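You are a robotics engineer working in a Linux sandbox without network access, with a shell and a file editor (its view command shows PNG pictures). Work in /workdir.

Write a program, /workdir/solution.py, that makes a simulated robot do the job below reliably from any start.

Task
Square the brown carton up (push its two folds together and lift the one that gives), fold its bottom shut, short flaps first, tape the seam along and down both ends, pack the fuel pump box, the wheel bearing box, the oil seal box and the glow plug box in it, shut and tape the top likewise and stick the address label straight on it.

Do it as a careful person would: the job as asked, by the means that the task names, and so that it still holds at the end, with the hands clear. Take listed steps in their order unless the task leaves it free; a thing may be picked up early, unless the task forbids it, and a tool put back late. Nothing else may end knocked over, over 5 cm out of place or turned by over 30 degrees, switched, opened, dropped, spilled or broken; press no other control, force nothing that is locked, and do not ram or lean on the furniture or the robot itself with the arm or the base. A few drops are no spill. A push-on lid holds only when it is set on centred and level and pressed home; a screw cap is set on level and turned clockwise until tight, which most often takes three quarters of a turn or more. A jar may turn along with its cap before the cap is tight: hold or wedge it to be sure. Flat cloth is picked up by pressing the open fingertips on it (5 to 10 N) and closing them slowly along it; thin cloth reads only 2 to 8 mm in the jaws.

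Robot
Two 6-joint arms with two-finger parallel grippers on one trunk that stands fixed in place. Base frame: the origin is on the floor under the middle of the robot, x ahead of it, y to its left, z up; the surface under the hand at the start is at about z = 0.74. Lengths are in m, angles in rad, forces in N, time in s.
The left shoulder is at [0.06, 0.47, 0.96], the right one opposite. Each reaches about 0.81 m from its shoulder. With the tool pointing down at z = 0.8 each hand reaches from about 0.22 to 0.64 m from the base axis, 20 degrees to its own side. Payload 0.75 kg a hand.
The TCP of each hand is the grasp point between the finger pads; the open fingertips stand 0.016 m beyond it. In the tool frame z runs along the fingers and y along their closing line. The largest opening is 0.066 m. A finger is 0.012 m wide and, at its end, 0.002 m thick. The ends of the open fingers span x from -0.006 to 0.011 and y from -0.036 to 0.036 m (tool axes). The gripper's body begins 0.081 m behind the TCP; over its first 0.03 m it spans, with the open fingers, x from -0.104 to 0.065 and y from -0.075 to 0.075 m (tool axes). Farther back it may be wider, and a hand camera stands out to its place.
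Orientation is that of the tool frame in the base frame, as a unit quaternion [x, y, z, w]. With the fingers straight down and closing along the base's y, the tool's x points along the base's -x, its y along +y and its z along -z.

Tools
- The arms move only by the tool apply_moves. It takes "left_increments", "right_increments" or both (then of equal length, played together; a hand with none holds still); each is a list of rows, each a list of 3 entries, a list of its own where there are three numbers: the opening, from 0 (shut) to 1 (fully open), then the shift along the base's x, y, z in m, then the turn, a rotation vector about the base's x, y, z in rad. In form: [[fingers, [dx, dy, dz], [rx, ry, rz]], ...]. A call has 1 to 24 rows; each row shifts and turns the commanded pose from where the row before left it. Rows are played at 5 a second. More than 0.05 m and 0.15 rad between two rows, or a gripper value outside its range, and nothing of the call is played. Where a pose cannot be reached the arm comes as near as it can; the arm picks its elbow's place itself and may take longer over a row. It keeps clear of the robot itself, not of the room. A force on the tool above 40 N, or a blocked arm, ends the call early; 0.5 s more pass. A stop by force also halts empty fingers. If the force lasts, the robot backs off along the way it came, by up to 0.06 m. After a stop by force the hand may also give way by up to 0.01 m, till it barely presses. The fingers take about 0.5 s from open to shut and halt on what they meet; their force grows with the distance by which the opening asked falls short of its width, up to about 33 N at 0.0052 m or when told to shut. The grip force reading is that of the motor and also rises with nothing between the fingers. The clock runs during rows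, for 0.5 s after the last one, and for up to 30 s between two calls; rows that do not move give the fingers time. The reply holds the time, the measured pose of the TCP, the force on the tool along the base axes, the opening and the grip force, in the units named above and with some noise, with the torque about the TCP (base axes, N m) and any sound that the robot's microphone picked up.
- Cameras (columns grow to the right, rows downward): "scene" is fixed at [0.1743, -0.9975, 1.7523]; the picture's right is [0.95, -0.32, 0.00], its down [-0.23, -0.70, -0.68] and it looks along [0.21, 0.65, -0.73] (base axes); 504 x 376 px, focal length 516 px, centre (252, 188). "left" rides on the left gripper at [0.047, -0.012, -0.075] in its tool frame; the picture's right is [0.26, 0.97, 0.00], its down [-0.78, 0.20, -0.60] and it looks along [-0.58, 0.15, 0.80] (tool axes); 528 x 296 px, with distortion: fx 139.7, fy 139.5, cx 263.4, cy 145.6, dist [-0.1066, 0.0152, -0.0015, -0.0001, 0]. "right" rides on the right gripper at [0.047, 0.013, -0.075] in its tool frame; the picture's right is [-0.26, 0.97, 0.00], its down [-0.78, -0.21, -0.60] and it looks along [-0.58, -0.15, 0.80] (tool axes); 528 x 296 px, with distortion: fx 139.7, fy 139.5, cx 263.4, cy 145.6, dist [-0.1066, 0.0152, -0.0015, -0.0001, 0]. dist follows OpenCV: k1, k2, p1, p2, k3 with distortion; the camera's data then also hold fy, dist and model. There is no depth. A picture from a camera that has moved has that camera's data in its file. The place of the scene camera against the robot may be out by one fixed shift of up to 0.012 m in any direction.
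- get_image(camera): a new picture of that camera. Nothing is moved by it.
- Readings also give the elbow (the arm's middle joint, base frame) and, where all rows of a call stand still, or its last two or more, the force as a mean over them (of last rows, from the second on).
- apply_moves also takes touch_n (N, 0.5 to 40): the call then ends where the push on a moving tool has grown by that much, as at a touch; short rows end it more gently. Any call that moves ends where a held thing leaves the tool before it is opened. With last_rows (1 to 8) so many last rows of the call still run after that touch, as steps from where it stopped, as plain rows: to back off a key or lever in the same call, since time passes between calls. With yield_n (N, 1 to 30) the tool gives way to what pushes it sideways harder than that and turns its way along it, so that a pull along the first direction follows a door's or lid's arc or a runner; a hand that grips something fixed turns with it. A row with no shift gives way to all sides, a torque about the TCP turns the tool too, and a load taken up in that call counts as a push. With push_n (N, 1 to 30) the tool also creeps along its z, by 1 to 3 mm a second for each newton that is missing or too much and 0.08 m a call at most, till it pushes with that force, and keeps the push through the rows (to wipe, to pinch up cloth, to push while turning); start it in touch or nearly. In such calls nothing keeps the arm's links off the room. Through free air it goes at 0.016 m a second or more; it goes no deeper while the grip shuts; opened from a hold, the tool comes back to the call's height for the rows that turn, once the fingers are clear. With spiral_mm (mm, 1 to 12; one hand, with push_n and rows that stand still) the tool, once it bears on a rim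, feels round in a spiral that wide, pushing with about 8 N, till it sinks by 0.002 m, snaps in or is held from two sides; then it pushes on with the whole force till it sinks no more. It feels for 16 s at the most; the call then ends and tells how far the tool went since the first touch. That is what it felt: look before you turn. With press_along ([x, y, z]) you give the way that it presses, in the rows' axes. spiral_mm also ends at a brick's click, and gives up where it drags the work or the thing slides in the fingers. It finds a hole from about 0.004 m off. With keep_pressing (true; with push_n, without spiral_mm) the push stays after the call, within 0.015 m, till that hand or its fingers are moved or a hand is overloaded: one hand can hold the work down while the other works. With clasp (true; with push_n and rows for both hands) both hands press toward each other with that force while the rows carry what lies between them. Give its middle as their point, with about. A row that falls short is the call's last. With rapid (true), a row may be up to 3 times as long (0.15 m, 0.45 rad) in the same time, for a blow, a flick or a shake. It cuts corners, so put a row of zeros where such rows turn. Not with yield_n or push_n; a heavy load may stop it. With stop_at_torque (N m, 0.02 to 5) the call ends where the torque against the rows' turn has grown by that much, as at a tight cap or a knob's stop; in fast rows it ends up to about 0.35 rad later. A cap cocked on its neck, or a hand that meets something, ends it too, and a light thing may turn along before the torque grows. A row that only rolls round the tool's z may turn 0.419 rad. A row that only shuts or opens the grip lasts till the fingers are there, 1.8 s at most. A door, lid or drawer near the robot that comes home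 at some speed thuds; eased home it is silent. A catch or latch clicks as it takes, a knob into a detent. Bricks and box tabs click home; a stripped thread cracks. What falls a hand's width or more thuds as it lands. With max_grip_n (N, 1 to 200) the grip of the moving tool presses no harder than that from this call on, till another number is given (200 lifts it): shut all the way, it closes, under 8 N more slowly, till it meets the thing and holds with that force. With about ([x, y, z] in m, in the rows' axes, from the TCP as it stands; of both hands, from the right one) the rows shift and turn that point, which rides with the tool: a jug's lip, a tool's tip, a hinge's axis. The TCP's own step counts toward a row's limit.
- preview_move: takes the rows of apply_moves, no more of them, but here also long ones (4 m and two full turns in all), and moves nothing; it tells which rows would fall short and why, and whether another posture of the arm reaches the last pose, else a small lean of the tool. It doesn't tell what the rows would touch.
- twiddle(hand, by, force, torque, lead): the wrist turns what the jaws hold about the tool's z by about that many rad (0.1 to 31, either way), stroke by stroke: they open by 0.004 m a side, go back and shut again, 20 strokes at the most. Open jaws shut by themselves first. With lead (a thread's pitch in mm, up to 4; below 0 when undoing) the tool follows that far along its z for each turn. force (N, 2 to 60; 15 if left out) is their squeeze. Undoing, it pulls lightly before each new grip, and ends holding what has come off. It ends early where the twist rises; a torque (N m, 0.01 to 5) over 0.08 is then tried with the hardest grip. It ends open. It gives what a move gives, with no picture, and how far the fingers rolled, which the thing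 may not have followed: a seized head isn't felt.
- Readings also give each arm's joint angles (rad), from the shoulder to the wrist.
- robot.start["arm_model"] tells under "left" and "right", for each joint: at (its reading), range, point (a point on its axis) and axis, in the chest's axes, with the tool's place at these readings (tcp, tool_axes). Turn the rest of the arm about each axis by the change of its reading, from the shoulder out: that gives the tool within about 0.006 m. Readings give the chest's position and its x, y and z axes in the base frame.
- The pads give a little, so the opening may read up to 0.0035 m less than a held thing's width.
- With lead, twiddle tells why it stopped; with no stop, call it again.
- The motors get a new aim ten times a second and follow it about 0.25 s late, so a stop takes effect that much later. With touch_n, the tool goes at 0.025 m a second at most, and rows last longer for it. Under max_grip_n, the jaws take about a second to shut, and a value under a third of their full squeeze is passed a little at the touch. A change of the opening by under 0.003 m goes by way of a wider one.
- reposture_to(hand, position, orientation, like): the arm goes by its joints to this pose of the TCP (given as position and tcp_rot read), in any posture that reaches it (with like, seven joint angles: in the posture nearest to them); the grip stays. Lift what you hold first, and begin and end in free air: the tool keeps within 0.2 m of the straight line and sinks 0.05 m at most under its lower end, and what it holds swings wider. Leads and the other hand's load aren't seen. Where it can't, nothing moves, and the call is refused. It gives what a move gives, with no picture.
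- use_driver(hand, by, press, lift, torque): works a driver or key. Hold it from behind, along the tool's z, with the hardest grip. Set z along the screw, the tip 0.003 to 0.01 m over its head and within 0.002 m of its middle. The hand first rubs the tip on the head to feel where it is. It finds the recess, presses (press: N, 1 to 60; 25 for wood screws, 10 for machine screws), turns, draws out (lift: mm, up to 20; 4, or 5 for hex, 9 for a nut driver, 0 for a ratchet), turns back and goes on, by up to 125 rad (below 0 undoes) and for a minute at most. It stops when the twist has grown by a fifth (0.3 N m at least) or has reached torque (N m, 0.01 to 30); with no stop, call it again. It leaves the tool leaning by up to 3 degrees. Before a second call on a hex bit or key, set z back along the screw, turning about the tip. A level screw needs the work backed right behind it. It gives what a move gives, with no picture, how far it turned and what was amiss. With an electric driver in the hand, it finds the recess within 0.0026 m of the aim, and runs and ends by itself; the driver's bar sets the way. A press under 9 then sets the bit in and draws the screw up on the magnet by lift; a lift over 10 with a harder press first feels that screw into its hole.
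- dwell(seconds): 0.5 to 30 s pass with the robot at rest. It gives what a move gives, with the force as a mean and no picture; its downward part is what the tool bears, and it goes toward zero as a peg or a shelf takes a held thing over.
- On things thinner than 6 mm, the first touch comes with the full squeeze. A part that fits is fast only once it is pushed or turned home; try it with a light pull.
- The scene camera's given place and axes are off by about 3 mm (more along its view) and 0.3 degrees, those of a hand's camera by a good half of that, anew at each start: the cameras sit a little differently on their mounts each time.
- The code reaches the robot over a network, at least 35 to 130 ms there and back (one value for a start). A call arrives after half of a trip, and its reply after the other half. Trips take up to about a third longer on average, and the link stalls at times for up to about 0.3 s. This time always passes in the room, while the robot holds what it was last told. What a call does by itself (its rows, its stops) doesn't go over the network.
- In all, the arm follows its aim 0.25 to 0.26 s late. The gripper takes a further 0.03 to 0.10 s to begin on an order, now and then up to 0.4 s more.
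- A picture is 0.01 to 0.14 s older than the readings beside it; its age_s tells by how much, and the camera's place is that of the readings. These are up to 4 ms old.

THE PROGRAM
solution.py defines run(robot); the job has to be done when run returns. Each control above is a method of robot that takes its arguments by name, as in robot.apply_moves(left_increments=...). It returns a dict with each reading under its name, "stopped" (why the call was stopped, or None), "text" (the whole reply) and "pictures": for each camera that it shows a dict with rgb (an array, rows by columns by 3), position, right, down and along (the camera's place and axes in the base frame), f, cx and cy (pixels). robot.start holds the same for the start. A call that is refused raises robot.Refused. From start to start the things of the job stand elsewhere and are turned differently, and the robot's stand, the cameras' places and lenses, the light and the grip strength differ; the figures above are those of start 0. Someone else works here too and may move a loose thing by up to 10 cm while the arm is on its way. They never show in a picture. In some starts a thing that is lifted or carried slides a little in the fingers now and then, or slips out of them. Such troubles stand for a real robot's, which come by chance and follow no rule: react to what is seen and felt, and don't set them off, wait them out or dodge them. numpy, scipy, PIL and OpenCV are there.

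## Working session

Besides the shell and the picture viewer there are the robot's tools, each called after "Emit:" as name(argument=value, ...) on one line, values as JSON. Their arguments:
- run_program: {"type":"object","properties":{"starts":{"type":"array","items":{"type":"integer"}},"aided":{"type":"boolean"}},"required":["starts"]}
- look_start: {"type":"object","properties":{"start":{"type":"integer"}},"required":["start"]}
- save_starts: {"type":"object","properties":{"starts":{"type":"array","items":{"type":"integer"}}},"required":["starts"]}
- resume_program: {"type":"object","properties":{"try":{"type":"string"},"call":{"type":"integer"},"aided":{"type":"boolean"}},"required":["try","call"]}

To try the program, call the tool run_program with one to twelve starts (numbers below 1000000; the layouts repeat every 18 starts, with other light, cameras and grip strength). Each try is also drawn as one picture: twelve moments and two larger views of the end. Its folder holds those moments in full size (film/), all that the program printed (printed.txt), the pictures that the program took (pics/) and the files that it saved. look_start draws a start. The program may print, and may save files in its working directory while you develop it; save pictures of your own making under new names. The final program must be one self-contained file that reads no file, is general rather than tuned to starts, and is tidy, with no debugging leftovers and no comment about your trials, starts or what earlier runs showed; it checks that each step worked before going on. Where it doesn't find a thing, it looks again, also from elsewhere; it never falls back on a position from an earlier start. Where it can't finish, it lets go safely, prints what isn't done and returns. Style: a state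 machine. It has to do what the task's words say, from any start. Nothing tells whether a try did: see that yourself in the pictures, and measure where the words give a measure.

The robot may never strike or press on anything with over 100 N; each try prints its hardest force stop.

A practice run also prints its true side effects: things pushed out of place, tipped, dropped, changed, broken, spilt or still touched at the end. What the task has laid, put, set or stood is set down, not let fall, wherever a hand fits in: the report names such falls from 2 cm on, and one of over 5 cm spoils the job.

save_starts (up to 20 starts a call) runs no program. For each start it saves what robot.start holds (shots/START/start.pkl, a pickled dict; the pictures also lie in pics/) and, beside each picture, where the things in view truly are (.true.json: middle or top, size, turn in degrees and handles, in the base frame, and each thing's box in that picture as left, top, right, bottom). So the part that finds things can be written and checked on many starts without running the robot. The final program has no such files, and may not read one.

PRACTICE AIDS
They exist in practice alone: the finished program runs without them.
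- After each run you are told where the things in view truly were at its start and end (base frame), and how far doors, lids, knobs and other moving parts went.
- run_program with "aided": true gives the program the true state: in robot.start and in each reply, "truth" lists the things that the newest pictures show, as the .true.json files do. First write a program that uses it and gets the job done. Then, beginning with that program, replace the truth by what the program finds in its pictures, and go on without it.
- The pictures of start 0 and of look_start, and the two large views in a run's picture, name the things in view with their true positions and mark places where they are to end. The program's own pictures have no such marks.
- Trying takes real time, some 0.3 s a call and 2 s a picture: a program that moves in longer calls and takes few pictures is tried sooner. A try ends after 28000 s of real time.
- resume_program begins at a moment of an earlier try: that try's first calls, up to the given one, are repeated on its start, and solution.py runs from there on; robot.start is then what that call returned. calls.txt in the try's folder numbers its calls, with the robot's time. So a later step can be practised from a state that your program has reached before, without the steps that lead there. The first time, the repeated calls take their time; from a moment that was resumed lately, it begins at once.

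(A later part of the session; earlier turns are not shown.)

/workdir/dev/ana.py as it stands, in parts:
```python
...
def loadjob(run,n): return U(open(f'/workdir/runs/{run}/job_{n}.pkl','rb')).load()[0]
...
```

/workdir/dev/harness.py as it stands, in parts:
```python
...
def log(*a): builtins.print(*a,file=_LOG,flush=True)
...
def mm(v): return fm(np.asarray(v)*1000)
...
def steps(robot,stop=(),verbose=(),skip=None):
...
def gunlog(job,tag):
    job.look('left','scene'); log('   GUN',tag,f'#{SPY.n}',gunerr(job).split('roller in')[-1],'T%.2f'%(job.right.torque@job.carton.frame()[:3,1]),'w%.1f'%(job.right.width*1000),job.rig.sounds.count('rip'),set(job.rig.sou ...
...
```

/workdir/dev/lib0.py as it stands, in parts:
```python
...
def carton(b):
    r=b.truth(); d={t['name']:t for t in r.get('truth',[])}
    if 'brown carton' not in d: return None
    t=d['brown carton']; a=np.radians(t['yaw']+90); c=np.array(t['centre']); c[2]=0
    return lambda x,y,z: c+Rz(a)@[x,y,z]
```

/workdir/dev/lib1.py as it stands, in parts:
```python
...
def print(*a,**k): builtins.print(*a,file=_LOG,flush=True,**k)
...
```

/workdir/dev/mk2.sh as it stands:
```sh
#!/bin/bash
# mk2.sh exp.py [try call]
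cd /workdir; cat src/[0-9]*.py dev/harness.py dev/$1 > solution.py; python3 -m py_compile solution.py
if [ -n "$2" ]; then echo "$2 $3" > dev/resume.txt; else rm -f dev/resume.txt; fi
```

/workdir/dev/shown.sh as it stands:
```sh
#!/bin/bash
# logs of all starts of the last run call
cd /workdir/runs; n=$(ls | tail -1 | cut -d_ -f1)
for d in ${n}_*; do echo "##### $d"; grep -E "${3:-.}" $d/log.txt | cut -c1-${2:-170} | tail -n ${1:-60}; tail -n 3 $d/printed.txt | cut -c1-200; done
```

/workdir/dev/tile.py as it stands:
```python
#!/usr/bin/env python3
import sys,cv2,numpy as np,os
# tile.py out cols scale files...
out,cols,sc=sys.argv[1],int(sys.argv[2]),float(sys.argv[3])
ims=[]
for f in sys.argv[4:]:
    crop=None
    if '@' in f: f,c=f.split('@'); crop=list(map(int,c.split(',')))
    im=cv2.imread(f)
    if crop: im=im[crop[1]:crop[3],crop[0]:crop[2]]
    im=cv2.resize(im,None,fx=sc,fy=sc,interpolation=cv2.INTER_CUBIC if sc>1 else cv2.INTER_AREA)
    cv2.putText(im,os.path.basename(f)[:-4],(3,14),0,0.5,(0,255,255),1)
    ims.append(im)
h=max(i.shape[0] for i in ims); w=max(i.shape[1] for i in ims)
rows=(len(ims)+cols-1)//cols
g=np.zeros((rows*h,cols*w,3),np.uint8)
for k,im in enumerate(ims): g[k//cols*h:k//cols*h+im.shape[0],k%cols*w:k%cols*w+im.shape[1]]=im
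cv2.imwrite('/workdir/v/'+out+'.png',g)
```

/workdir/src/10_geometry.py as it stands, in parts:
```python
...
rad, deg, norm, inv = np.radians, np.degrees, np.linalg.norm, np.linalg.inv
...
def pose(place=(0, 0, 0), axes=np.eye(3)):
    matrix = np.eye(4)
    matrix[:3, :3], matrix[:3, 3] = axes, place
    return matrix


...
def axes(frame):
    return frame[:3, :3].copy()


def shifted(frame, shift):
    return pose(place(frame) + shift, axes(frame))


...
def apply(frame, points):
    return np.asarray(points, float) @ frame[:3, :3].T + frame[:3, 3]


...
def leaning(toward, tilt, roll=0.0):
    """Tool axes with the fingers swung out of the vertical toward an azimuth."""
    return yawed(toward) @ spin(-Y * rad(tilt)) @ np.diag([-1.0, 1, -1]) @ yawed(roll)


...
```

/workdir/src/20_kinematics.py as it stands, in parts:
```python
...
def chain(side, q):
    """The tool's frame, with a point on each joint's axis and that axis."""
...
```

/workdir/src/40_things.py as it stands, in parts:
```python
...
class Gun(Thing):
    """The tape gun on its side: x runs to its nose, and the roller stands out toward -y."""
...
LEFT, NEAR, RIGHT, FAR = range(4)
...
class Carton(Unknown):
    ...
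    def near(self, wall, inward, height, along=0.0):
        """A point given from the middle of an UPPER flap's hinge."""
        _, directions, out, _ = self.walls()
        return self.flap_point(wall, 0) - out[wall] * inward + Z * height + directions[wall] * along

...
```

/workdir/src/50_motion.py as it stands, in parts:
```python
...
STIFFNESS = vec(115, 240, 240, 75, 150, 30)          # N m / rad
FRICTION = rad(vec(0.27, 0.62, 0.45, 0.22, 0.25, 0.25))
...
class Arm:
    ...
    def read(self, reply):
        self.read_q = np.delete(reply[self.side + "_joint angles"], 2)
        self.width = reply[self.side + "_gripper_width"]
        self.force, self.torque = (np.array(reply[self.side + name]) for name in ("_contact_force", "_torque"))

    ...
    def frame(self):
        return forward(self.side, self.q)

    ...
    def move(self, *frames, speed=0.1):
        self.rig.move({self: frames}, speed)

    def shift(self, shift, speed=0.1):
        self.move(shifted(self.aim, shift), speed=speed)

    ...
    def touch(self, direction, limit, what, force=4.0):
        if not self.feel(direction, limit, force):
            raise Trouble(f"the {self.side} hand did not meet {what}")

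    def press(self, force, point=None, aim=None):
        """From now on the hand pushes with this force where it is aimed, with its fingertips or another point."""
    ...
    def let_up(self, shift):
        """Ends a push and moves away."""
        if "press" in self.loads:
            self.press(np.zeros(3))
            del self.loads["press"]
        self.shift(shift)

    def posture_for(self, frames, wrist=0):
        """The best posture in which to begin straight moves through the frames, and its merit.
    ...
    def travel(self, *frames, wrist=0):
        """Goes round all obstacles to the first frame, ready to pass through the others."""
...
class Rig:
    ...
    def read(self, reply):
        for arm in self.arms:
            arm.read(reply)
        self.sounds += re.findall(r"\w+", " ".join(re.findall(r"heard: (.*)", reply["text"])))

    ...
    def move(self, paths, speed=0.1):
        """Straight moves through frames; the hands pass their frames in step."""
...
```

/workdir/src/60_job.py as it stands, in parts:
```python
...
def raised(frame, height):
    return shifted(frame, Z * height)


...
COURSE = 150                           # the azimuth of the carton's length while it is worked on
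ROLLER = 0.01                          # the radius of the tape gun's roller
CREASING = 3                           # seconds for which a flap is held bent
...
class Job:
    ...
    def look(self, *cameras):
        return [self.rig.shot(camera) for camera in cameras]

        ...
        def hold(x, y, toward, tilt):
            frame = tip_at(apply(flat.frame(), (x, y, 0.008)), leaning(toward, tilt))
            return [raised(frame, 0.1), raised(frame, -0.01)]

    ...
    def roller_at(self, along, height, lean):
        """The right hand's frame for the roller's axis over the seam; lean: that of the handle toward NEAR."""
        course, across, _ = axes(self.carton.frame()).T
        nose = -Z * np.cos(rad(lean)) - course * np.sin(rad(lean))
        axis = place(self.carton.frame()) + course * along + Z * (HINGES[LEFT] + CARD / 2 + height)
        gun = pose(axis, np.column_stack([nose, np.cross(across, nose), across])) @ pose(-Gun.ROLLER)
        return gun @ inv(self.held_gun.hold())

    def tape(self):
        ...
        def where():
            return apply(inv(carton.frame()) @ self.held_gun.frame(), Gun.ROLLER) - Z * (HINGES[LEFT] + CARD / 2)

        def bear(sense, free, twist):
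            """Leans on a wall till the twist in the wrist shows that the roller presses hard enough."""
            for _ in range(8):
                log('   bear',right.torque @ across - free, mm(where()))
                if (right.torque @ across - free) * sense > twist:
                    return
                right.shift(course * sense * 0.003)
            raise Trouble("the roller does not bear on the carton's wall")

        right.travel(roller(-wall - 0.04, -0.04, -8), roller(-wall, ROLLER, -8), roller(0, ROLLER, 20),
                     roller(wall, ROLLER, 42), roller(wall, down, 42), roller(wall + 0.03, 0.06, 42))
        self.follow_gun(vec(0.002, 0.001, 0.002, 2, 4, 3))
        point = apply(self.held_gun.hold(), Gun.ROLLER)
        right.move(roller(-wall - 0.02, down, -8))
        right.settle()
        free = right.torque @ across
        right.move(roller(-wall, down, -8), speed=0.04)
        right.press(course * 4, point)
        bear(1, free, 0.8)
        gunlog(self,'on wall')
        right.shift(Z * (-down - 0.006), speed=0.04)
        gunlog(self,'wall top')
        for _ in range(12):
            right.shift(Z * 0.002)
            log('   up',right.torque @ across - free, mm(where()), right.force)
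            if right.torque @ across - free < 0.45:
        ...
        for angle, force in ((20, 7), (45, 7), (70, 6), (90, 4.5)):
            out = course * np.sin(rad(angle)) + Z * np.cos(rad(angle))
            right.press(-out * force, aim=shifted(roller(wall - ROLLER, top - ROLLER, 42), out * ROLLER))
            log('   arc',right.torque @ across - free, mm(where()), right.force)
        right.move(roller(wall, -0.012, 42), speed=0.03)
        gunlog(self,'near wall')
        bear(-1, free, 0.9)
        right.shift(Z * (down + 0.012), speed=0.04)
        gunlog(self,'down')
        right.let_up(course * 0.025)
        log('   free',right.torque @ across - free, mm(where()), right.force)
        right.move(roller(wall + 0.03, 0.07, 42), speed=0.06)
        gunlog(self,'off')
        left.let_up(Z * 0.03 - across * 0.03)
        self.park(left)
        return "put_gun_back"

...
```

```bash
cd /workdir; dev/shown.sh 60 220; d=runs/$(ls runs | tail -1); python3 dev/tile.py a 2 1.2 $(ls $d/pics/*.png | tail -4)
```

```text
##### 071_start4
  follow_gun #211 x(-0,-0,-3)(0,43,0) truth-est centre(-3,-1,-0) handle(-3,-0,-0) tilt91 roller in carton(-161,-5,-38) o(414,-214,866) az154 w(-0.00,-0.00,1.00) th87 U(89,0,90,90) L(-2,0,3,-0)
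   bear 0.6232332667970344 (-125,-2,-61)
   bear 0.4550931473741413 (-125,-1,-61)
   bear 0.6136646101193732 (-124,-0,-61)
   bear 0.7025605663971671 (-122,1,-61)
   bear 0.7158688421061485 (-120,2,-60)
   bear 0.7286547631613747 (-119,3,-60)
   bear 0.760577997571923 (-118,3,-60)
   bear 0.8579979012198677 (-117,4,-60)
   GUN on wall #227  carton(-127,-1,-61) o(414,-214,866) az154 w(-0.00,-0.00,1.00) th87 U(89,0,90,90) L(-2,0,3,-0) T0.79 w22.0 0 set()
   GUN wall top #230  carton(-126,-3,-3) o(413,-214,867) az154 w(-0.01,0.00,1.00) th87 U(89,0,90,90) L(-3,0,4,-0) T0.84 w22.2 1 {'rip'}
   up 0.8366880327944909 (-113,3,0) [ 3.  -2.2 -5.7]
   up 0.7573607331943581 (-113,2,1) [ 3.9 -2.3 -5.5]
   up 0.8329484137631709 (-113,3,1) [ 4.7 -3.  -5.7]
   up 0.6157540287343942 (-109,-1,9) [ 1.8 -1.8 -5.4]
   up 0.4534429469578421 (-108,-1,12) [ 0.3 -0.7 -5.2]
   up 0.26077569473200723 (-103,-3,14) [-1.9 -2.  -4. ]
   GUN on top #239  carton(-103,-12,11) o(413,-214,866) az154 w(0.00,0.00,1.00) th87 U(90,0,90,90) L(-2,0,4,-0) T-0.46 w21.8 2 {'rip'}
   GUN half #242  carton(15,-4,12) o(413,-214,866) az154 w(-0.00,0.00,1.00) th87 U(90,90,90,90) L(-2,0,4,-0) T-0.07 w21.6 3 {'rip'}
      NOTE #243 heard: snap, rip
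   GUN end #256  carton(106,-4,13) o(414,-213,866) az154 w(0.00,-0.00,1.00) th87 U(90,90,90,90) L(-1,0,2,-0) T0.49 w21.6 7 {'rip', 'snap'}
   arc 0.17614171213928867 (110,2,10) [ 0.2 -2.9 -2.6]
   arc -0.15169771579138042 (112,2,10) [ 0.  -0.5 -3. ]
   arc 0.09315792996286928 (107,3,10) [-0.7  0.7  0.7]
   arc 0.1820538862406632 (107,1,10) [0.3 0.7 1.8]
   GUN near wall #263  carton(104,-11,15) o(414,-213,866) az154 w(0.00,-0.00,1.00) th87 U(90,90,90,90) L(-1,0,2,-0) T0.92 w22.0 7 {'rip', 'snap'}
   bear 0.9974320506097774 (106,-8,7)
   bear 0.7727584275183604 (105,-7,5)
   bear 0.39168589675176607 (102,-5,5)
   bear 0.4172577388622183 (100,-5,5)
   bear 0.3863792137591802 (96,-5,5)
   bear 0.4023823991919713 (94,-6,5)
   bear 0.44439664493393616 (91,-5,5)
   bear 0.49867445707737196 (88,-5,5)
TROUBLE tape the roller does not bear on the carton's wall
 #271 l (398,-146,925) e(1,3,7) r(-1,0,0) F(-2,1,18) w0.0 lee0.33
 #271 r (234,-133,1084) e(6,-3,12) r(-1,-3,2) F(-1,3,1) w22.0 lee0.84
   TRUTH trouble #274 o(414,-212,866) az154 w(-0.00,-0.00,1.00) th87 U(90,90,90,90) L(-1,0,2,-0)
sounds {'rip', 'snap'}
  File "solution.py", line 921, in travel
    raise Trouble(f"the {self.side} arm does not reach {place(frames[0]).round(2)}")
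<run_path>.Trouble: the left arm does not reach [ 0.27 -0.14  0.96]
```

View /workdir/v/a.png

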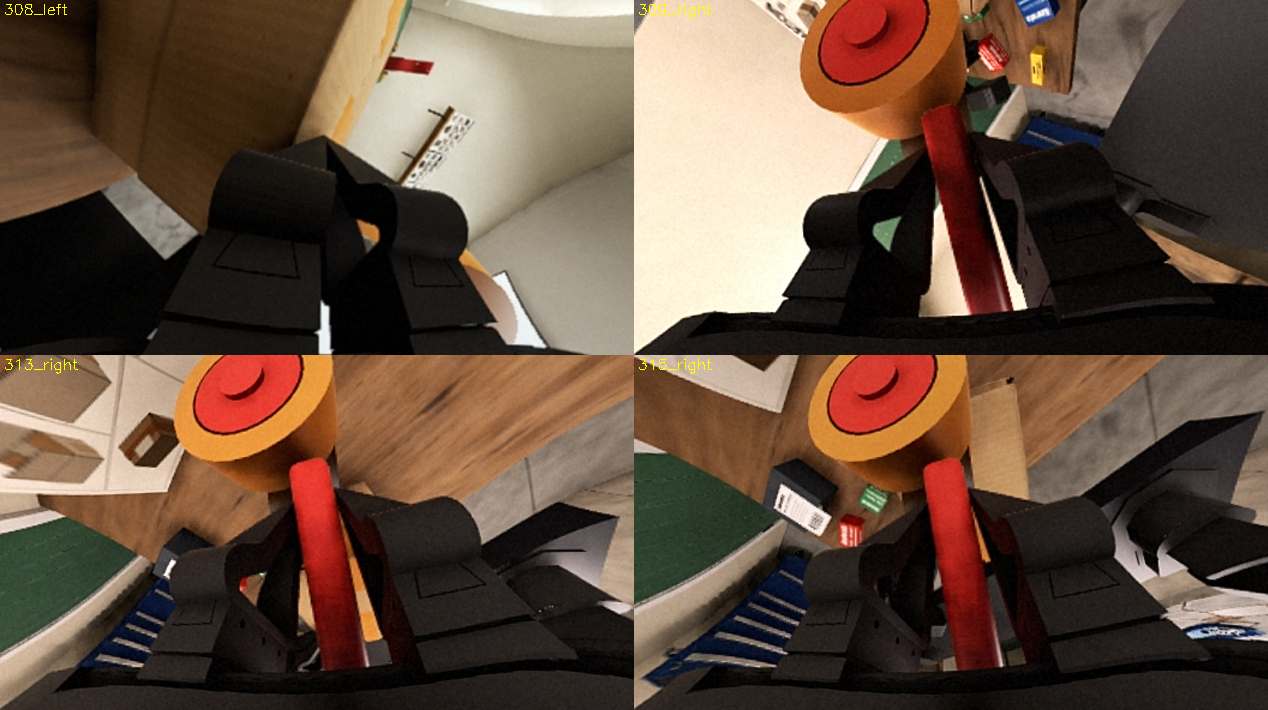

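```bash
cd /workdir; cat > dev/a1.py <<'EOF'
exec(open('/workdir/dev/ana.py').read())
job=loadjob('068_start4',206); c=job.carton; R=axes(c.frame()); pt=apply(job.held_gun.hold(),Gun.ROLLER)
np.set_printoptions(precision=2,suppress=True)
for dz in (0,-0.074):
  for a,h,g in ((-.123,-.06,-8),(-.123,0,-8),(-.1,.01,-8),(-.05,.01,8),(.015,.01,22),(.11,.01,42),(.123,-.05,42),(.11,.01,55),(.11,.01,30)):
    f=raised(job.roller_at(a,h,g),dz); q,m=job.right.posture_for([f],1)
    tool,P,L=chain('right',q); J=np.cross(L,apply(tool,pt)-P).T
    C=R.T@J@np.diag(1/STIFFNESS)@J.T@R*1000; K=inv(C)
    print(dz,a,h,g,'C',C[0],C[1,1:],C[2,2:],'fric mm',np.abs(R.T@J)@FRICTION*1000, 'fricN',FRICTION*STIFFNESS/np.maximum(np.abs(J.T@Z),1e-2))
EOF
python3 dev/a1.py; python3 - <<'EOF'
import pickle,numpy as np
EOF
grep -n "" runs/071_start4/calls.txt | sed -n '206,275p' | cut -c1-110 | head -5; python3 dev/tile.py a 2 1.5 runs/071_start4/film/11*.png runs/071_start4/pics/308_left.png
```

```text
0 -0.123 -0.06 -8 C [ 3.19 -1.19 -0.03] [ 2.32 -0.98] [1.77] fric mm [7.64 5.25 8.42] fricN [54.19  5.45  6.24  1.7  54.67  2.99]
0 -0.123 0 -8 C [ 3.09 -1.29  0.16] [ 2.25 -0.88] [1.78] fric mm [6.7  4.83 8.43] fricN [54.19  5.45  6.22  1.7  51.55  2.99]
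0 -0.1 0.01 -8 C [ 3.11 -1.21  0.18] [ 2.12 -0.88] [1.73] fric mm [6.61 4.74 8.31] fricN [54.19  5.64  6.13  1.7  45.03  2.99]
0 -0.05 0.01 8 C [ 3.37 -1.1  -0.3 ] [ 1.78 -0.86] [1.74] fric mm [6.68 4.99 8.89] fricN [54.19  5.77  4.59  2.8   7.49 13.09]
0 0.015 0.01 22 C [ 3.17 -0.75 -0.68] [ 1.43 -0.91] [1.93] fric mm [5.35 5.36 9.31] fricN [54.19  6.07  3.98 14.79  3.79  4.46]
0 0.11 0.01 42 C [ 2.71 -0.59 -0.74] [ 1.22 -0.85] [1.84] fric mm [5.2  4.99 7.53] fricN [54.19  8.19  5.23  1.26 44.87  1.75]
0 0.123 -0.05 42 C [ 2.64 -0.61 -0.6 ] [ 1.35 -0.96] [1.69] fric mm [5.76 5.79 7.43] fricN [54.19  8.35  5.77  1.35  8.18  1.75]
0 0.11 0.01 55 C [ 2.25 -0.67 -0.66] [ 1.33 -0.84] [1.95] fric mm [5.27 4.82 6.96] fricN [54.19  9.68  7.03  1.09  5.69  1.31]
0 0.11 0.01 30 C [ 3.06 -0.59 -0.6 ] [ 1.23 -0.89] [1.76] fric mm [4.52 5.03 8.49] fricN [54.19  7.14  4.4   1.89  7.3   2.71]
-0.074 -0.123 -0.06 -8 C [ 3.34 -1.03 -0.24] [ 2.33 -1.04] [1.71] fric mm [8.67 5.65 8.4 ] fricN [54.19  5.45  6.56  1.79 15.75  2.99]
-0.074 -0.123 0 -8 C [ 3.21 -1.16 -0.07] [ 2.33 -0.99] [1.77] fric mm [7.84 5.33 8.43] fricN [54.19  5.45  6.28  1.71 37.18  2.99]
-0.074 -0.1 0.01 -8 C [ 3.22 -1.09 -0.04] [ 2.19 -0.99] [1.71] fric mm [7.73 5.27 8.28] fricN [54.19  5.64  6.2   1.72 41.12  2.99]
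-0.074 -0.05 0.01 8 C [ 3.4  -0.9  -0.51] [ 1.71 -0.94] [1.66] fric mm [7.64 5.61 8.67] fricN [54.19  5.77  4.72  2.9  10.94 13.09]
-0.074 0.015 0.01 22 C [ 2.92 -0.45 -0.8 ] [ 1.5  -1.13] [1.87] fric mm [5.85 6.44 9.18] fricN [54.19  6.07  4.11 15.55  3.83  4.46]
-0.074 0.11 0.01 42 C [ 2.6  -0.66 -0.59] [ 1.4  -0.98] [1.68] fric mm [5.67 6.09 7.54] fricN [54.19  8.19  5.7   1.4   7.17  1.75]
-0.074 0.123 -0.05 42 C [ 2.52 -0.7  -0.45] [ 1.57 -1.04] [1.48] fric mm [6.11 6.64 7.23] fricN [54.19  8.35  6.8   1.65  4.15  1.75]
-0.074 0.11 0.01 55 C [ 2.23 -0.81 -0.49] [ 1.56 -0.92] [1.73] fric mm [5.8  5.75 6.76] fricN [54.19  9.68  8.41  1.3   3.54  1.31]
-0.074 0.11 0.01 30 C [ 2.88 -0.66 -0.47] [ 1.37 -1.03] [1.61] fric mm [4.84 6.32 8.04] fricN [54.19  7.14  4.6   2.02 22.33  2.71]
206:206 301.0 s get_image
207:207 306.4 s apply_moves
208:208 310.9 s apply_moves
209:209 311.0 s get_image
210:210 311.2 s get_image
```

View /workdir/v/a.png

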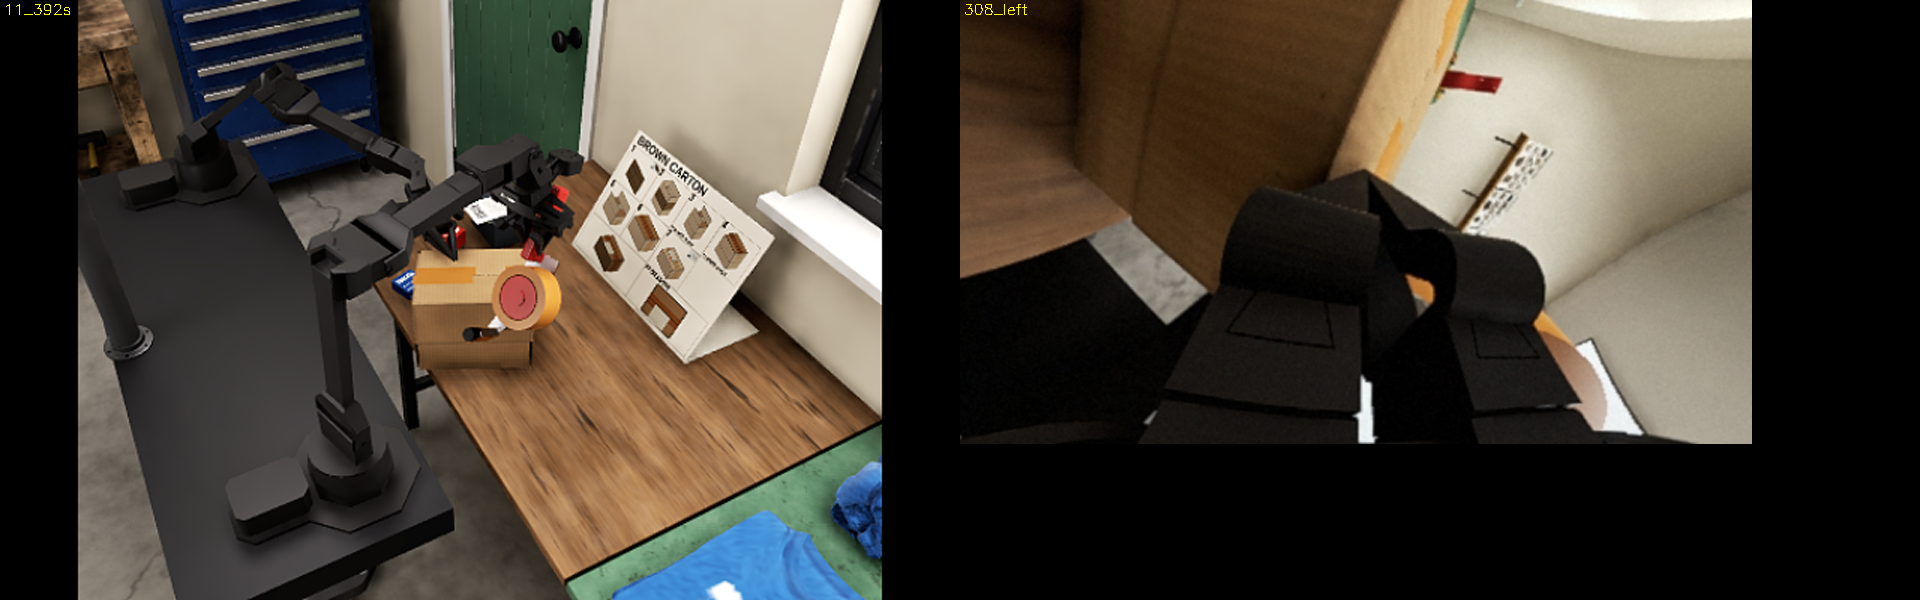

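```bash
cd /workdir; python3 - <<'EOF'
p='src/60_job.py'; s=open(p).read()
a=s.index('        right.press(course * 4, point)'); b=s.index("        gunlog(self,'down')")
s=s[:a]+'''        right.press(course * 5.5, point)
        bear(1, free, 0.8)
        gunlog(self,'on wall')
        right.shift(Z * (-down - 0.012), speed=0.04)
        gunlog(self,'wall top')
        for _ in range(12):
            right.shift(Z * 0.002)
            log('   up',right.torque @ across - free, mm(where()), right.force)
            if where()[2] > 0.006:
                break
        right.shift(course * 0.015, speed=0.03)
        log('   on',right.torque @ across - free, mm(where()), right.force)
        right.press(-Z * 11, aim=roller(-wall + 0.03, ROLLER, -5))
        gunlog(self,'on top')
        right.move(roller(-0.04, ROLLER, 8), speed=0.05)
        gunlog(self,'quarter')
        right.move(roller(0.015, ROLLER, 20), speed=0.05)
        gunlog(self,'half')
        left.let_up(Z * 0.015)
        left.move(shifted(left.aim, across * -0.062 - course * 0.03))
        left.touch(-Z, 0.03, "the carton")
        left.press(-Z * 14)
        right.press(-Z * 8)
        right.move(roller(wall - ROLLER - 0.004, ROLLER, 42), speed=0.05)
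        gunlog(self,'end')
        top = where()[2]
        for _ in range(12):
            right.shift(course * 0.003)
            log('   arc',right.torque @ across - free, mm(where()), right.force)
            if where()[2] < top - 0.008:
                break
        right.press(-course * 4.5, aim=roller(wall, -0.012, 42))
        gunlog(self,'near wall')
        bear(-1, free, 0.9)
        right.shift(Z * (down - where()[2]), speed=0.04)
'''+s[b:]
s=s.replace("right.shift(course * sense * 0.003)","right.shift(course * sense * 0.004)")
open(p,'w').write(s)
EOF
cat > dev/t1.py <<'EOF'
def run(robot):
    job=steps(robot,verbose=()); carton,left,right=job.carton,job.left,job.right
    if len(right.cargo): return
    right.travel(pose(carton.near(FAR,-0.07,0.04),leaning(150,0))); job.look('right')
    right.travel(pose(carton.near(FAR,0.07,0.12),leaning(150,0))); job.look('right')
    right.travel(pose(carton.near(NEAR,-0.03,0.06),leaning(-30,0))); job.look('right','scene')
EOF
dev/mk2.sh t1.py 068_start4 206
```

```text
(no output)
```

Emit:
resume_program(try="068_start4", call=206, aided=true)

```text
start 4: the program ran to its end; ended at 429 s after 96 calls; force stops 0; side effects: none; picture: runs/072_start4/film.png
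truly, at the start (base frame, m): brown carton middle [0.475, -0.177, 0.742], turned -90.0 degrees; fuel pump box middle [0.499, 0.108, 0.76], turned -65.0 degrees; brown carton inside top [0.43, -0.177, 0.818], turned -90.0 degrees; wheel bearing box middle [0.361, -0.005, 0.752], turned 19.0 degrees; oil seal box middle [0.504, -0.023, 0.756], turned 6.0 degrees; glow plug box middle [0.37, 0.138, 0.754], turned -94.0 degrees; address label middle [0.61, 0.083, 0.815], turned -90.0 degrees; brown carton left bottom flap middle [0.39, -0.142, 0.748], turned to 0.0 degrees (shut 90.0, open 0.0); brown carton front bottom flap middle [0.386, -0.177, 0.742], turned to 0.0 degrees (shut 90.0, open 0.0); brown carton back bottom flap middle [0.386, -0.327, 0.751], turned to 0.0 degrees (shut 90.0, open 0.0); brown carton left wall middle [0.475, -0.142, 0.748], turned to 2.0 degrees (shut 90.0, open 0.0); brown carton back wall middle [0.475, -0.327, 0.751], turned to 178.0 degrees (shut 90.0, open 0.0); brown carton left top flap middle [0.56, -0.142, 0.748], turned to 0.0 degrees (shut 90.0, open 0.0); brown carton front top flap middle [0.564, -0.177, 0.742], turned to 0.0 degrees (shut 90.0, open 0.0); brown carton back top flap middle [0.564, -0.327, 0.751], turned to 0.0 degrees (shut 90.0, open 0.0)
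truly, at the end (base frame, m): brown carton middle [0.428, -0.154, 0.866], turned 155.0 degrees; fuel pump box middle [0.499, 0.108, 0.76], turned -65.0 degrees; brown carton inside top [0.396, -0.223, 0.911], turned 155.0 degrees; wheel bearing box middle [0.361, -0.005, 0.752], turned 19.0 degrees; oil seal box middle [0.504, -0.023, 0.756], turned 6.0 degrees; glow plug box middle [0.37, 0.138, 0.754], turned -94.0 degrees; address label middle [0.61, 0.083, 0.815], turned -90.0 degrees; brown carton right bottom flap middle [0.333, -0.192, 0.913], turned to 89.7 degrees (shut 90.0, open 0.0); brown carton right wall middle [0.297, -0.177, 0.866], turned to 92.4 degrees (shut 90.0, open 0.0); brown carton front bottom flap middle [0.412, -0.188, 0.917], turned to 89.7 degrees (shut 90.0, open 0.0); brown carton back bottom flap middle [0.385, -0.261, 0.917], turned to 89.6 degrees (shut 90.0, open 0.0); brown carton right top flap middle [0.298, -0.177, 0.782], turned to 1.1 degrees (shut 90.0, open 0.0); brown carton back wall middle [0.369, -0.295, 0.866], turned to 87.6 degrees (shut 90.0, open 0.0); brown carton left bottom flap middle [0.465, -0.257, 0.913], turned to 89.7 degrees (shut 90.0, open 0.0); brown carton front top flap middle [0.428, -0.153, 0.778], turned to -0.2 degrees (shut 90.0, open 0.0); brown carton back top flap middle [0.37, -0.293, 0.778], turned to 4.0 degrees (shut 90.0, open 0.0)
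truly, parts that move: brown carton left bottom flap turns from 90 (shut) to 0 (open) degrees: 0 at the start, 0 to 90 on the way, 89.7 at the end; brown carton front bottom flap turns from 90 (shut) to 0 (open) degrees: 0 at the start, 0 to 89.8 on the way, 89.7 at the end; brown carton back bottom flap turns from 90 (shut) to 0 (open) degrees: 0 at the start, 0 to 90.3 on the way, 89.6 at the end; brown carton left wall turns from 90 (shut) to 0 (open) degrees: 2 at the start, 2 to 92.4 on the way, 92.4 at the end; brown carton back wall turns from 90 (shut) to 0 (open) degrees: 178 at the start, 87.6 to 178 on the way, 87.6 at the end; brown carton left top flap turns from 90 (shut) to 0 (open) degrees: 0 at the start, -0.2 to 0 on the way, -0.1 at the end; brown carton front top flap turns from 90 (shut) to 0 (open) degrees: 0 at the start, -3.3 to 0 on the way, -0.2 at the end; brown carton back top flap turns from 90 (shut) to 0 (open) degrees: 0 at the start, 0 to 13.4 on the way, 4 at the end
```

```bash
cd /workdir; dev/shown.sh 60 170; d=runs/$(ls runs | tail -1); python3 dev/tile.py a 2 1.2 $(ls $d/pics/*.png | tail -4)
```

```text
##### 072_start4
  follow_gun #211 x(-0,-0,-3)(0,43,0) truth-est centre(-3,-1,-0) handle(-3,-0,-0) tilt91 roller in carton(-161,-5,-38) o(414,-214,866) az154 w(-0.00,-0.00,1.00) th87 U(89
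   bear 0.73291673684645 (-125,1,-59)
   bear 0.8052871530376977 (-121,2,-61)
   GUN on wall #218  carton(-126,-2,-61) o(414,-214,866) az154 w(-0.00,-0.00,1.00) th87 U(89,0,90,90) L(-2,0,3,-0) T0.71 w21.8 0 set()
   GUN wall top #221  carton(-126,-2,-14) o(414,-214,867) az154 w(-0.00,0.00,1.00) th87 U(89,0,90,90) L(-2,0,3,-0) T0.80 w21.8 1 {'rip'}
   up 0.7983302696288126 (-119,2,-11) [ 2.3 -2.5 -6.7]
   up 0.7435301028316217 (-119,1,-8) [ 2.  -2.4 -6.5]
   up 0.7397904838003015 (-118,0,0) [ 1.1 -1.7 -5.1]
   up 0.6652475125389994 (-118,0,1) [ 2.4 -2.2 -5.8]
   up 0.6328019234746958 (-118,0,2) [ 1.8 -1.9 -5. ]
   up 0.4768422339982399 (-116,-0,5) [-0.2 -2.2 -4. ]
   up 0.4321330785324653 (-114,-1,6) [ 1.7 -0.1 -3.8]
   on 0.9367197097112119 (-110,2,7) [ 9.9 -2.1  0.6]
   GUN on top #232  carton(-127,13,-5) o(413,-214,867) az154 w(-0.00,-0.00,1.00) th87 U(89,0,90,90) L(-2,0,4,-0) T0.66 w22.0 3 {'rip'}
   GUN quarter #235  carton(-121,9,-0) o(397,-222,872) az155 w(-0.08,0.02,1.00) th87 U(90,90,90,90) L(-3,0,13,-0) T1.58 w25.2 3 {'rip'}
   GUN half #238  carton(-37,8,23) o(380,-227,866) az153 w(-0.00,-0.01,1.00) th87 U(90,90,90,90) L(-1,0,11,-0) T0.17 w24.4 3 {'rip'}
      NOTE #250 heard: snap
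   GUN end #252  carton(78,27,18) o(387,-224,866) az152 w(0.00,-0.00,1.00) th87 U(90,90,90,90) L(-0,0,6,-0) T0.33 w23.0 3 {'rip', 'snap'}
   arc 0.3629799267187825 (109,8,0) [ 0.6 -1.5 -1.3]
   arc 0.3033954315827609 (114,5,1) [ 0.8 -2.7 -0.6]
   arc 0.22459048663638337 (119,4,2) [ 0.6 -2.  -1.9]
   arc 0.2389434716528752 (121,5,1) [ 0.2 -1.2 -0.8]
   arc 0.24216073603044005 (124,4,1) [ 1.  -1.7 -0.9]
   arc 0.27677888016479824 (126,5,1) [ 0.9 -2.4 -2. ]
   arc 0.307135050614081 (130,5,1) [ 0.8 -2.3 -0.9]
   arc 0.3039177862365161 (133,5,1) [ 0.7 -2.  -1.6]
   arc 0.19797393521842072 (136,4,2) [-0.2 -1.7 -2. ]
   arc 0.2118045655811573 (139,4,2) [ 0.4 -2.9 -2.1]
   arc 0.23685405303785423 (141,4,3) [ 1.8 -1.4 -2.4]
   arc -0.12464194617469604 (149,5,-0) [ 0.9 -1.4 -5.6]
   GUN near wall #267  carton(121,33,-29) o(387,-224,866) az152 w(0.00,-0.00,1.00) th88 U(90,90,90,90) L(-0,0,6,-0) T-0.95 w23.2 3 {'rip', 'snap'}
   bear -0.8553861279510915 (127,0,-12)
   bear -0.9703762809930931 (124,-1,-11)
   GUN down #271  carton(129,35,-25) o(398,-227,866) az155 w(-0.00,-0.00,1.00) th92 U(90,90,90,90) L(-2,0,6,-0) T0.24 w21.6 3 {'rip', 'snap'}
   free 1.0729365947235565 (140,-14,-40) [0.1 1.1 5.9]
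   GUN off #276  carton(149,37,74) o(398,-227,866) az155 w(0.00,-0.00,1.00) th92 U(90,90,90,90) L(-2,0,6,-0) T-0.31 w21.6 3 {'rip', 'snap'}
=== put_gun_back at call 281 t=382 cpu=3
  again #292 tape gun moved 0 q0.65 at(511,-593)12 err(-3,-0,1)
=== turn_over at call 292 t=403 cpu=4
sounds {'rip', 'snap'}
```

View /workdir/v/a.png

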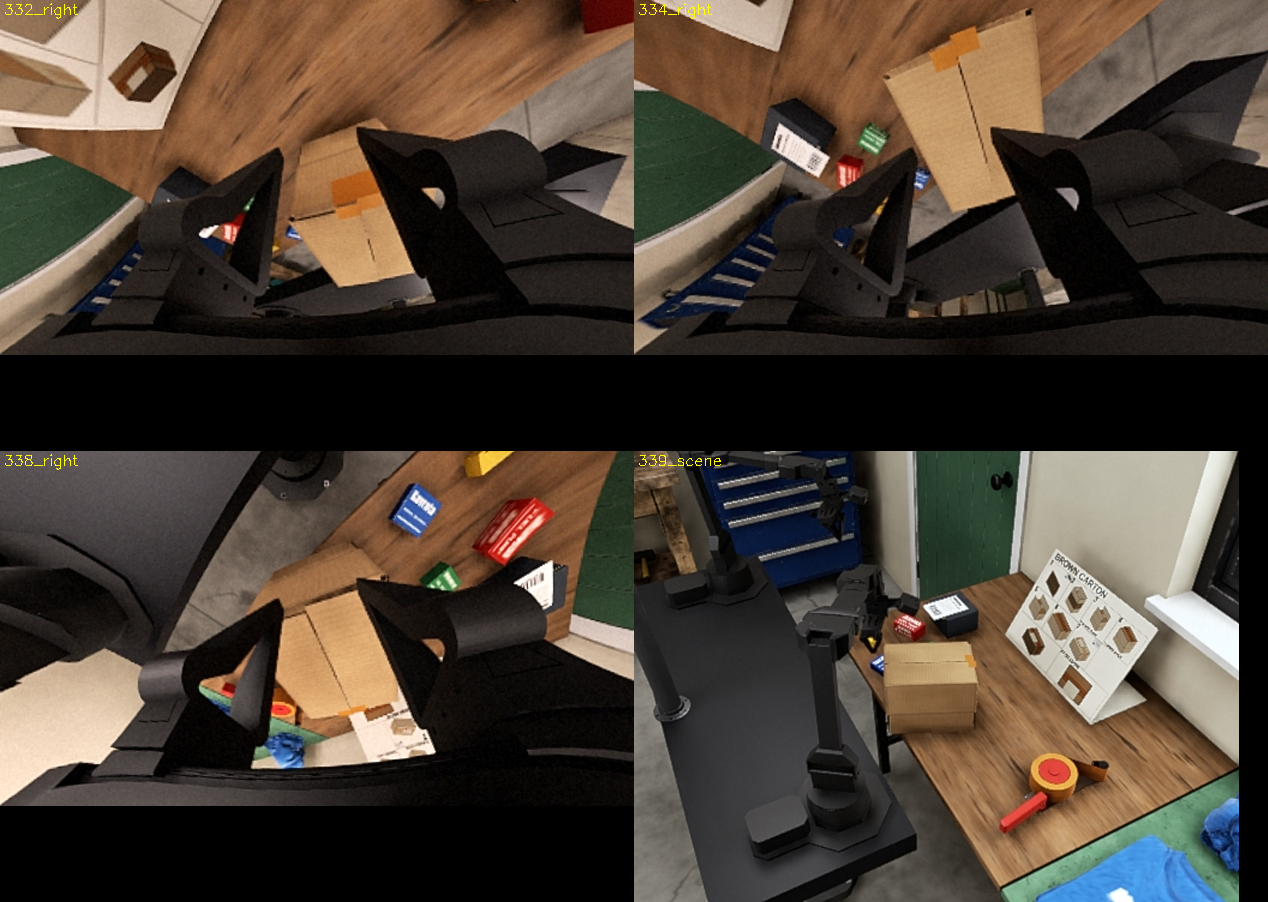

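```bash
cd /workdir; python3 - <<'EOF'
p='src/60_job.py'; s=open(p).read()
a=s.index('        right.shift(Z * (-down - 0.012), speed=0.04)'); b=s.index("        gunlog(self,'on top')")
s=s[:a]+'''        right.shift(Z * (-down - 0.014), speed=0.04)
        gunlog(self,'wall top')
        start = where()[0]
        for _ in range(30):
            right.shift(Z * 0.002 if right.torque @ across - free > 0.72 else course * 0.005)
            log('   up %.2f'%(right.torque @ across - free), mm(where()), right.force)
            if where()[0] > start + 0.022:
                break
        right.press(-Z * 11, aim=roller(where()[0] + 0.005, ROLLER, -8))
'''+s[b:]
s=s.replace("ROLLER = 0.01 ","ROLLER = 0.012").replace("log('   arc',right.torque @ across - free,","log('   arc %.2f'%(right.torque @ across - free),")
open(p,'w').write(s)
EOF
dev/mk2.sh t1.py 068_start4 206
```

```text
(no output)
```

Emit:
resume_program(try="068_start4", call=206, aided=true)

```text
start 4: the program ran to its end; ended at 433 s after 101 calls; force stops 0; side effects: none; picture: runs/073_start4/film.png
truly, at the start (base frame, m): brown carton middle [0.475, -0.177, 0.742], turned -90.0 degrees; fuel pump box middle [0.499, 0.108, 0.76], turned -65.0 degrees; brown carton inside top [0.43, -0.177, 0.818], turned -90.0 degrees; wheel bearing box middle [0.361, -0.005, 0.752], turned 19.0 degrees; oil seal box middle [0.504, -0.023, 0.756], turned 6.0 degrees; glow plug box middle [0.37, 0.138, 0.754], turned -94.0 degrees; address label middle [0.61, 0.083, 0.815], turned -90.0 degrees; brown carton left bottom flap middle [0.39, -0.142, 0.748], turned to 0.0 degrees (shut 90.0, open 0.0); brown carton front bottom flap middle [0.386, -0.177, 0.742], turned to 0.0 degrees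 (shut 90.0, open 0.0); brown carton back bottom flap middle [0.386, -0.327, 0.751], turned to 0.0 degrees (shut 90.0, open 0.0); brown carton left wall middle [0.475, -0.142, 0.748], turned to 2.0 degrees (shut 90.0, open 0.0); brown carton back wall middle [0.475, -0.327, 0.751], turned to 178.0 degrees (shut 90.0, open 0.0); brown carton left top flap middle [0.56, -0.142, 0.748], turned to 0.0 degrees (shut 90.0, open 0.0); brown carton front top flap middle [0.564, -0.177, 0.742], turned to 0.0 degrees (shut 90.0, open 0.0); brown carton back top flap middle [0.564, -0.327, 0.751], turned to 0.0 degrees (shut 90.0, open 0.0)
truly, at the end (base frame, m): brown carton middle [0.453, -0.143, 0.866], turned 155.0 degrees; fuel pump box middle [0.499, 0.108, 0.76], turned -65.0 degrees; brown carton inside top [0.42, -0.212, 0.911], turned 155.0 degrees; wheel bearing box middle [0.361, -0.005, 0.752], turned 19.0 degrees; oil seal box middle [0.504, -0.023, 0.756], turned 6.0 degrees; glow plug box middle [0.37, 0.138, 0.754], turned -94.0 degrees; address label middle [0.61, 0.083, 0.815], turned -90.0 degrees; brown carton right bottom flap middle [0.35, -0.181, 0.913], turned to 89.8 degrees (shut 90.0, open 0.0); brown carton right wall middle [0.316, -0.164, 0.866], turned to 87.4 degrees (shut 90.0, open 0.0); brown carton back bottom flap middle [0.398, -0.244, 0.917], turned to 90.1 degrees (shut 90.0, open 0.0); brown carton front bottom flap middle [0.437, -0.177, 0.917], turned to 90.1 degrees (shut 90.0, open 0.0); brown carton back wall middle [0.382, -0.279, 0.866], turned to 92.6 degrees (shut 90.0, open 0.0); brown carton right top flap middle [0.316, -0.164, 0.782], turned to 0.4 degrees (shut 90.0, open 0.0); brown carton left bottom flap middle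 [0.485, -0.241, 0.913], turned to 89.8 degrees (shut 90.0, open 0.0); brown carton back top flap middle [0.382, -0.279, 0.778], turned to 0.9 degrees (shut 90.0, open 0.0); brown carton front top flap middle [0.453, -0.143, 0.778], turned to 0.1 degrees (shut 90.0, open 0.0)
truly, parts that move: brown carton left bottom flap turns from 90 (shut) to 0 (open) degrees: 0 at the start, 0 to 90 on the way, 89.8 at the end; brown carton front bottom flap turns from 90 (shut) to 0 (open) degrees: 0 at the start, 0 to 90.1 on the way, 90.1 at the end; brown carton back bottom flap turns from 90 (shut) to 0 (open) degrees: 0 at the start, 0 to 90.3 on the way, 90.1 at the end; brown carton left wall turns from 90 (shut) to 0 (open) degrees: 2 at the start, 2 to 87.4 on the way, 87.4 at the end; brown carton back wall turns from 90 (shut) to 0 (open) degrees: 178 at the start, 92.6 to 178 on the way, 92.6 at the end; brown carton left top flap turns from 90 (shut) to 0 (open) degrees: 0 at the start, -0.2 to 0 on the way, -0.2 at the end; brown carton front top flap turns from 90 (shut) to 0 (open) degrees: 0 at the start, -2.9 to 0.1 on the way, 0.1 at the end; brown carton back top flap turns from 90 (shut) to 0 (open) degrees: 0 at the start, 0 to 4.1 on the way, 0.9 at the end
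```

```bash
cd /workdir; dev/shown.sh 60 170; d=runs/$(ls runs | tail -1); python3 dev/tile.py a 2 1.2 $(ls $d/pics/*.png | tail -4)
```

```text
##### 073_start4
  follow_gun #211 x(-2,-1,-3)(0,43,0) truth-est centre(-2,-1,-1) handle(-3,-0,-1) tilt91 roller in carton(-160,-6,-38) o(414,-214,866) az154 w(-0.00,-0.00,1.00) th87 U(89
   bear 0.7547489599255821 (-124,-1,-59)
   bear 0.7919788773287163 (-121,0,-59)
   bear 0.7962408510137917 (-119,1,-59)
   bear 0.9160153323946236 (-116,2,-60)
   GUN on wall #220  carton(-126,-1,-61) o(414,-214,866) az154 w(-0.00,-0.00,1.00) th87 U(89,0,90,90) L(-2,0,3,-0) T0.82 w22.0 0 set()
   GUN wall top #223  carton(-126,-1,-15) o(413,-214,867) az154 w(-0.00,0.00,1.00) th87 U(89,0,90,90) L(-2,0,4,-0) T0.79 w22.0 1 {'rip'}
   up 0.85 (-115,3,-10) [ 3.7 -2.8 -5.7]
   up 0.85 (-115,3,-9) [ 3.4 -2.3 -6.4]
   up 0.95 (-115,3,-8) [ 3.9 -2.2 -6.5]
   up 0.95 (-114,3,-2) [ 1.9 -1.8 -6.1]
   up 0.89 (-114,2,0) [ 2.2 -2.4 -5.7]
   up 0.90 (-114,2,2) [ 2.4 -2.7 -5.9]
   up 0.95 (-114,2,2) [ 2.4 -1.8 -6.1]
   up 0.77 (-114,2,4) [ 2.4 -1.4 -5.5]
   up 0.51 (-111,1,8) [-0.2 -2.6 -3.3]
   up 0.80 (-109,0,9) [10.2 -2.8  0.3]
   up 0.41 (-104,-2,16) [ 1.3 -1.9 -2.9]
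   up -0.13 (-90,-8,15) [5.2 0.3 0.4]
   GUN on top #238  carton(-84,-7,11) o(413,-214,866) az154 w(0.00,-0.00,1.00) th87 U(90,0,90,90) L(-3,0,4,-0) T-0.48 w21.6 3 {'rip'}
   GUN quarter #241  carton(-43,-3,11) o(413,-214,866) az154 w(0.00,-0.00,1.00) th87 U(90,90,90,90) L(-3,0,4,-0) T0.03 w21.6 4 {'rip'}
   GUN half #244  carton(11,-3,11) o(413,-214,866) az154 w(0.00,-0.00,1.00) th87 U(90,90,90,90) L(-3,0,4,-0) T0.18 w21.6 6 {'rip'}
   GUN end #258  carton(102,1,15) o(413,-214,866) az154 w(0.00,0.00,1.00) th87 U(90,90,90,90) L(-2,0,4,-0) T0.48 w21.8 9 {'rip'}
   arc 0.70 (108,5,8) [ 0.3 -1.8  1.5]
   arc 0.55 (113,3,7) [ 0.6 -2.9 -0.6]
   arc 0.56 (116,3,7) [ 1.3 -2.2  1. ]
   arc -0.10 (127,4,1) [ 0.8 -1.5 -3.6]
   arc -0.18 (128,7,0) [-0.1 -1.6 -4.7]
   arc -0.19 (132,8,-1) [ 0.5 -2.2 -5.3]
   GUN near wall #267  carton(128,-2,-18) o(413,-214,866) az154 w(0.00,0.00,1.00) th87 U(90,90,90,90) L(-2,0,4,-0) T-0.67 w21.6 9 {'rip'}
   bear -0.5764346927162389 (124,3,-15)
   bear -0.7313496728851843 (121,3,-15)
   bear -0.8031977344226768 (117,2,-10)
   bear -0.8899211356304163 (116,0,-11)
   bear -0.9468938574976616 (113,0,-10)
   GUN down #274  carton(126,11,-74) o(417,-213,866) az155 w(0.00,0.00,1.00) th87 U(90,90,90,90) L(-1,0,2,-0) T-0.85 w21.6 13 {'rip', 'snap'}
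   free -0.10063716802550957 (134,1,-63) [ 1.3 -1.5 -4.1]
   GUN off #279  carton(165,15,60) o(417,-213,866) az155 w(0.00,0.00,1.00) th87 U(90,90,90,90) L(-1,0,2,-0) T-0.29 w22.4 13 {'rip', 'snap'}
=== put_gun_back at call 284 t=385 cpu=3
  again #297 tape gun moved 10 q0.65 at(520,-595)11 err(-3,1,1)
=== turn_over at call 297 t=407 cpu=4
sounds {'rip', 'snap'}
```

View /workdir/v/a.png

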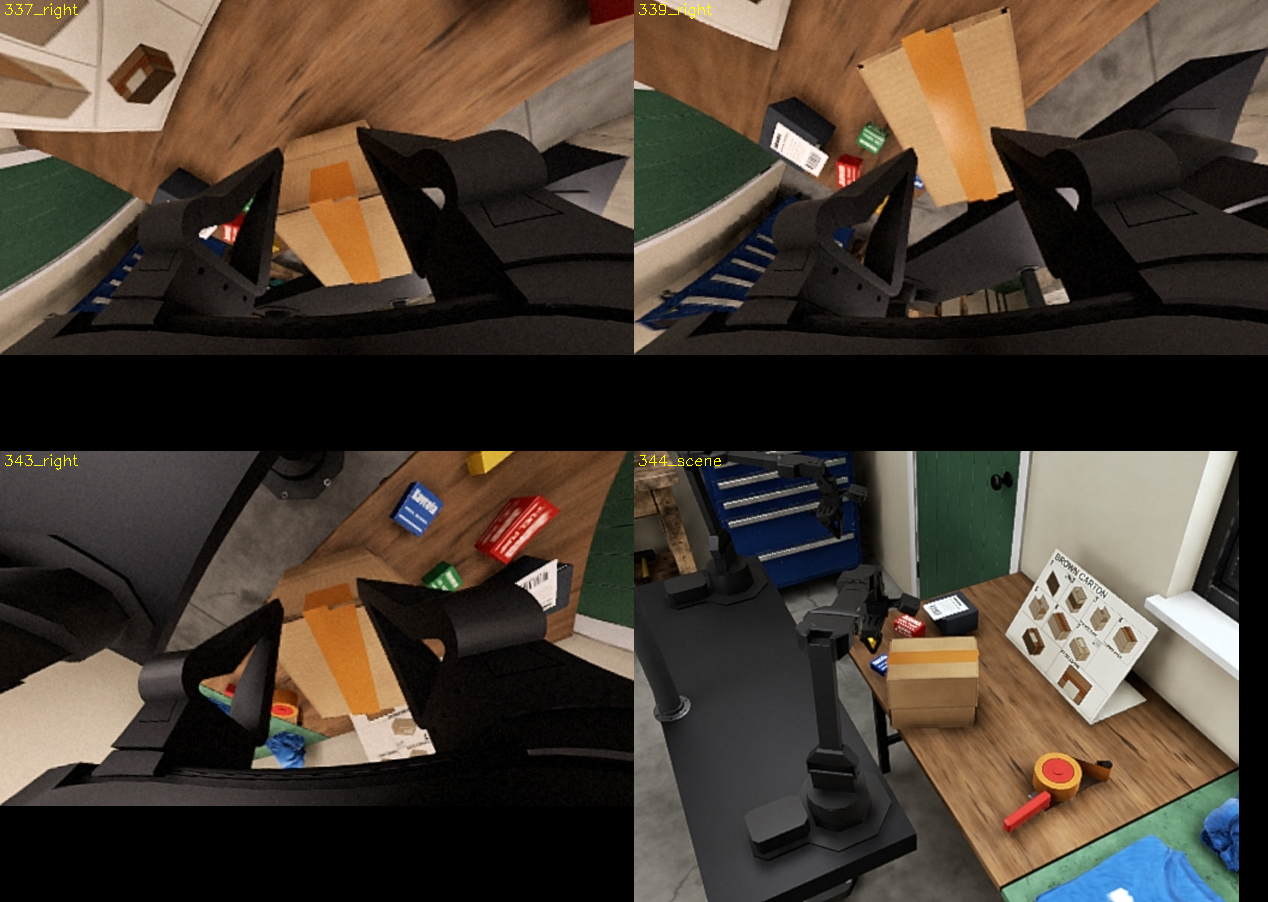

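```bash
cd /workdir; d=runs/073_start4; sed -n '262,282p' $d/calls.txt; grep -n "NOTE" $d/log.txt; python3 dev/tile.py a 2 4 $d/pics/343_right.png@210,70,400,200 $d/pics/337_right.png@200,90,390,220
```

```text
262 359.3 s apply_moves
263 360.2 s apply_moves
264 361.1 s apply_moves
265 362.3 s apply_moves
266 362.5 s get_image
267 362.6 s get_image
268 363.6 s apply_moves
269 364.4 s apply_moves
270 365.3 s apply_moves
271 366.1 s apply_moves
272 368.2 s apply_moves
273 368.3 s get_image
274 368.5 s get_image
275 369.8 s apply_moves
276 370.9 s apply_moves
277 373.9 s apply_moves
278 374.1 s get_image
279 374.3 s get_image
280 375.6 s apply_moves
281 376.9 s apply_moves
282 379.6 s apply_moves
```

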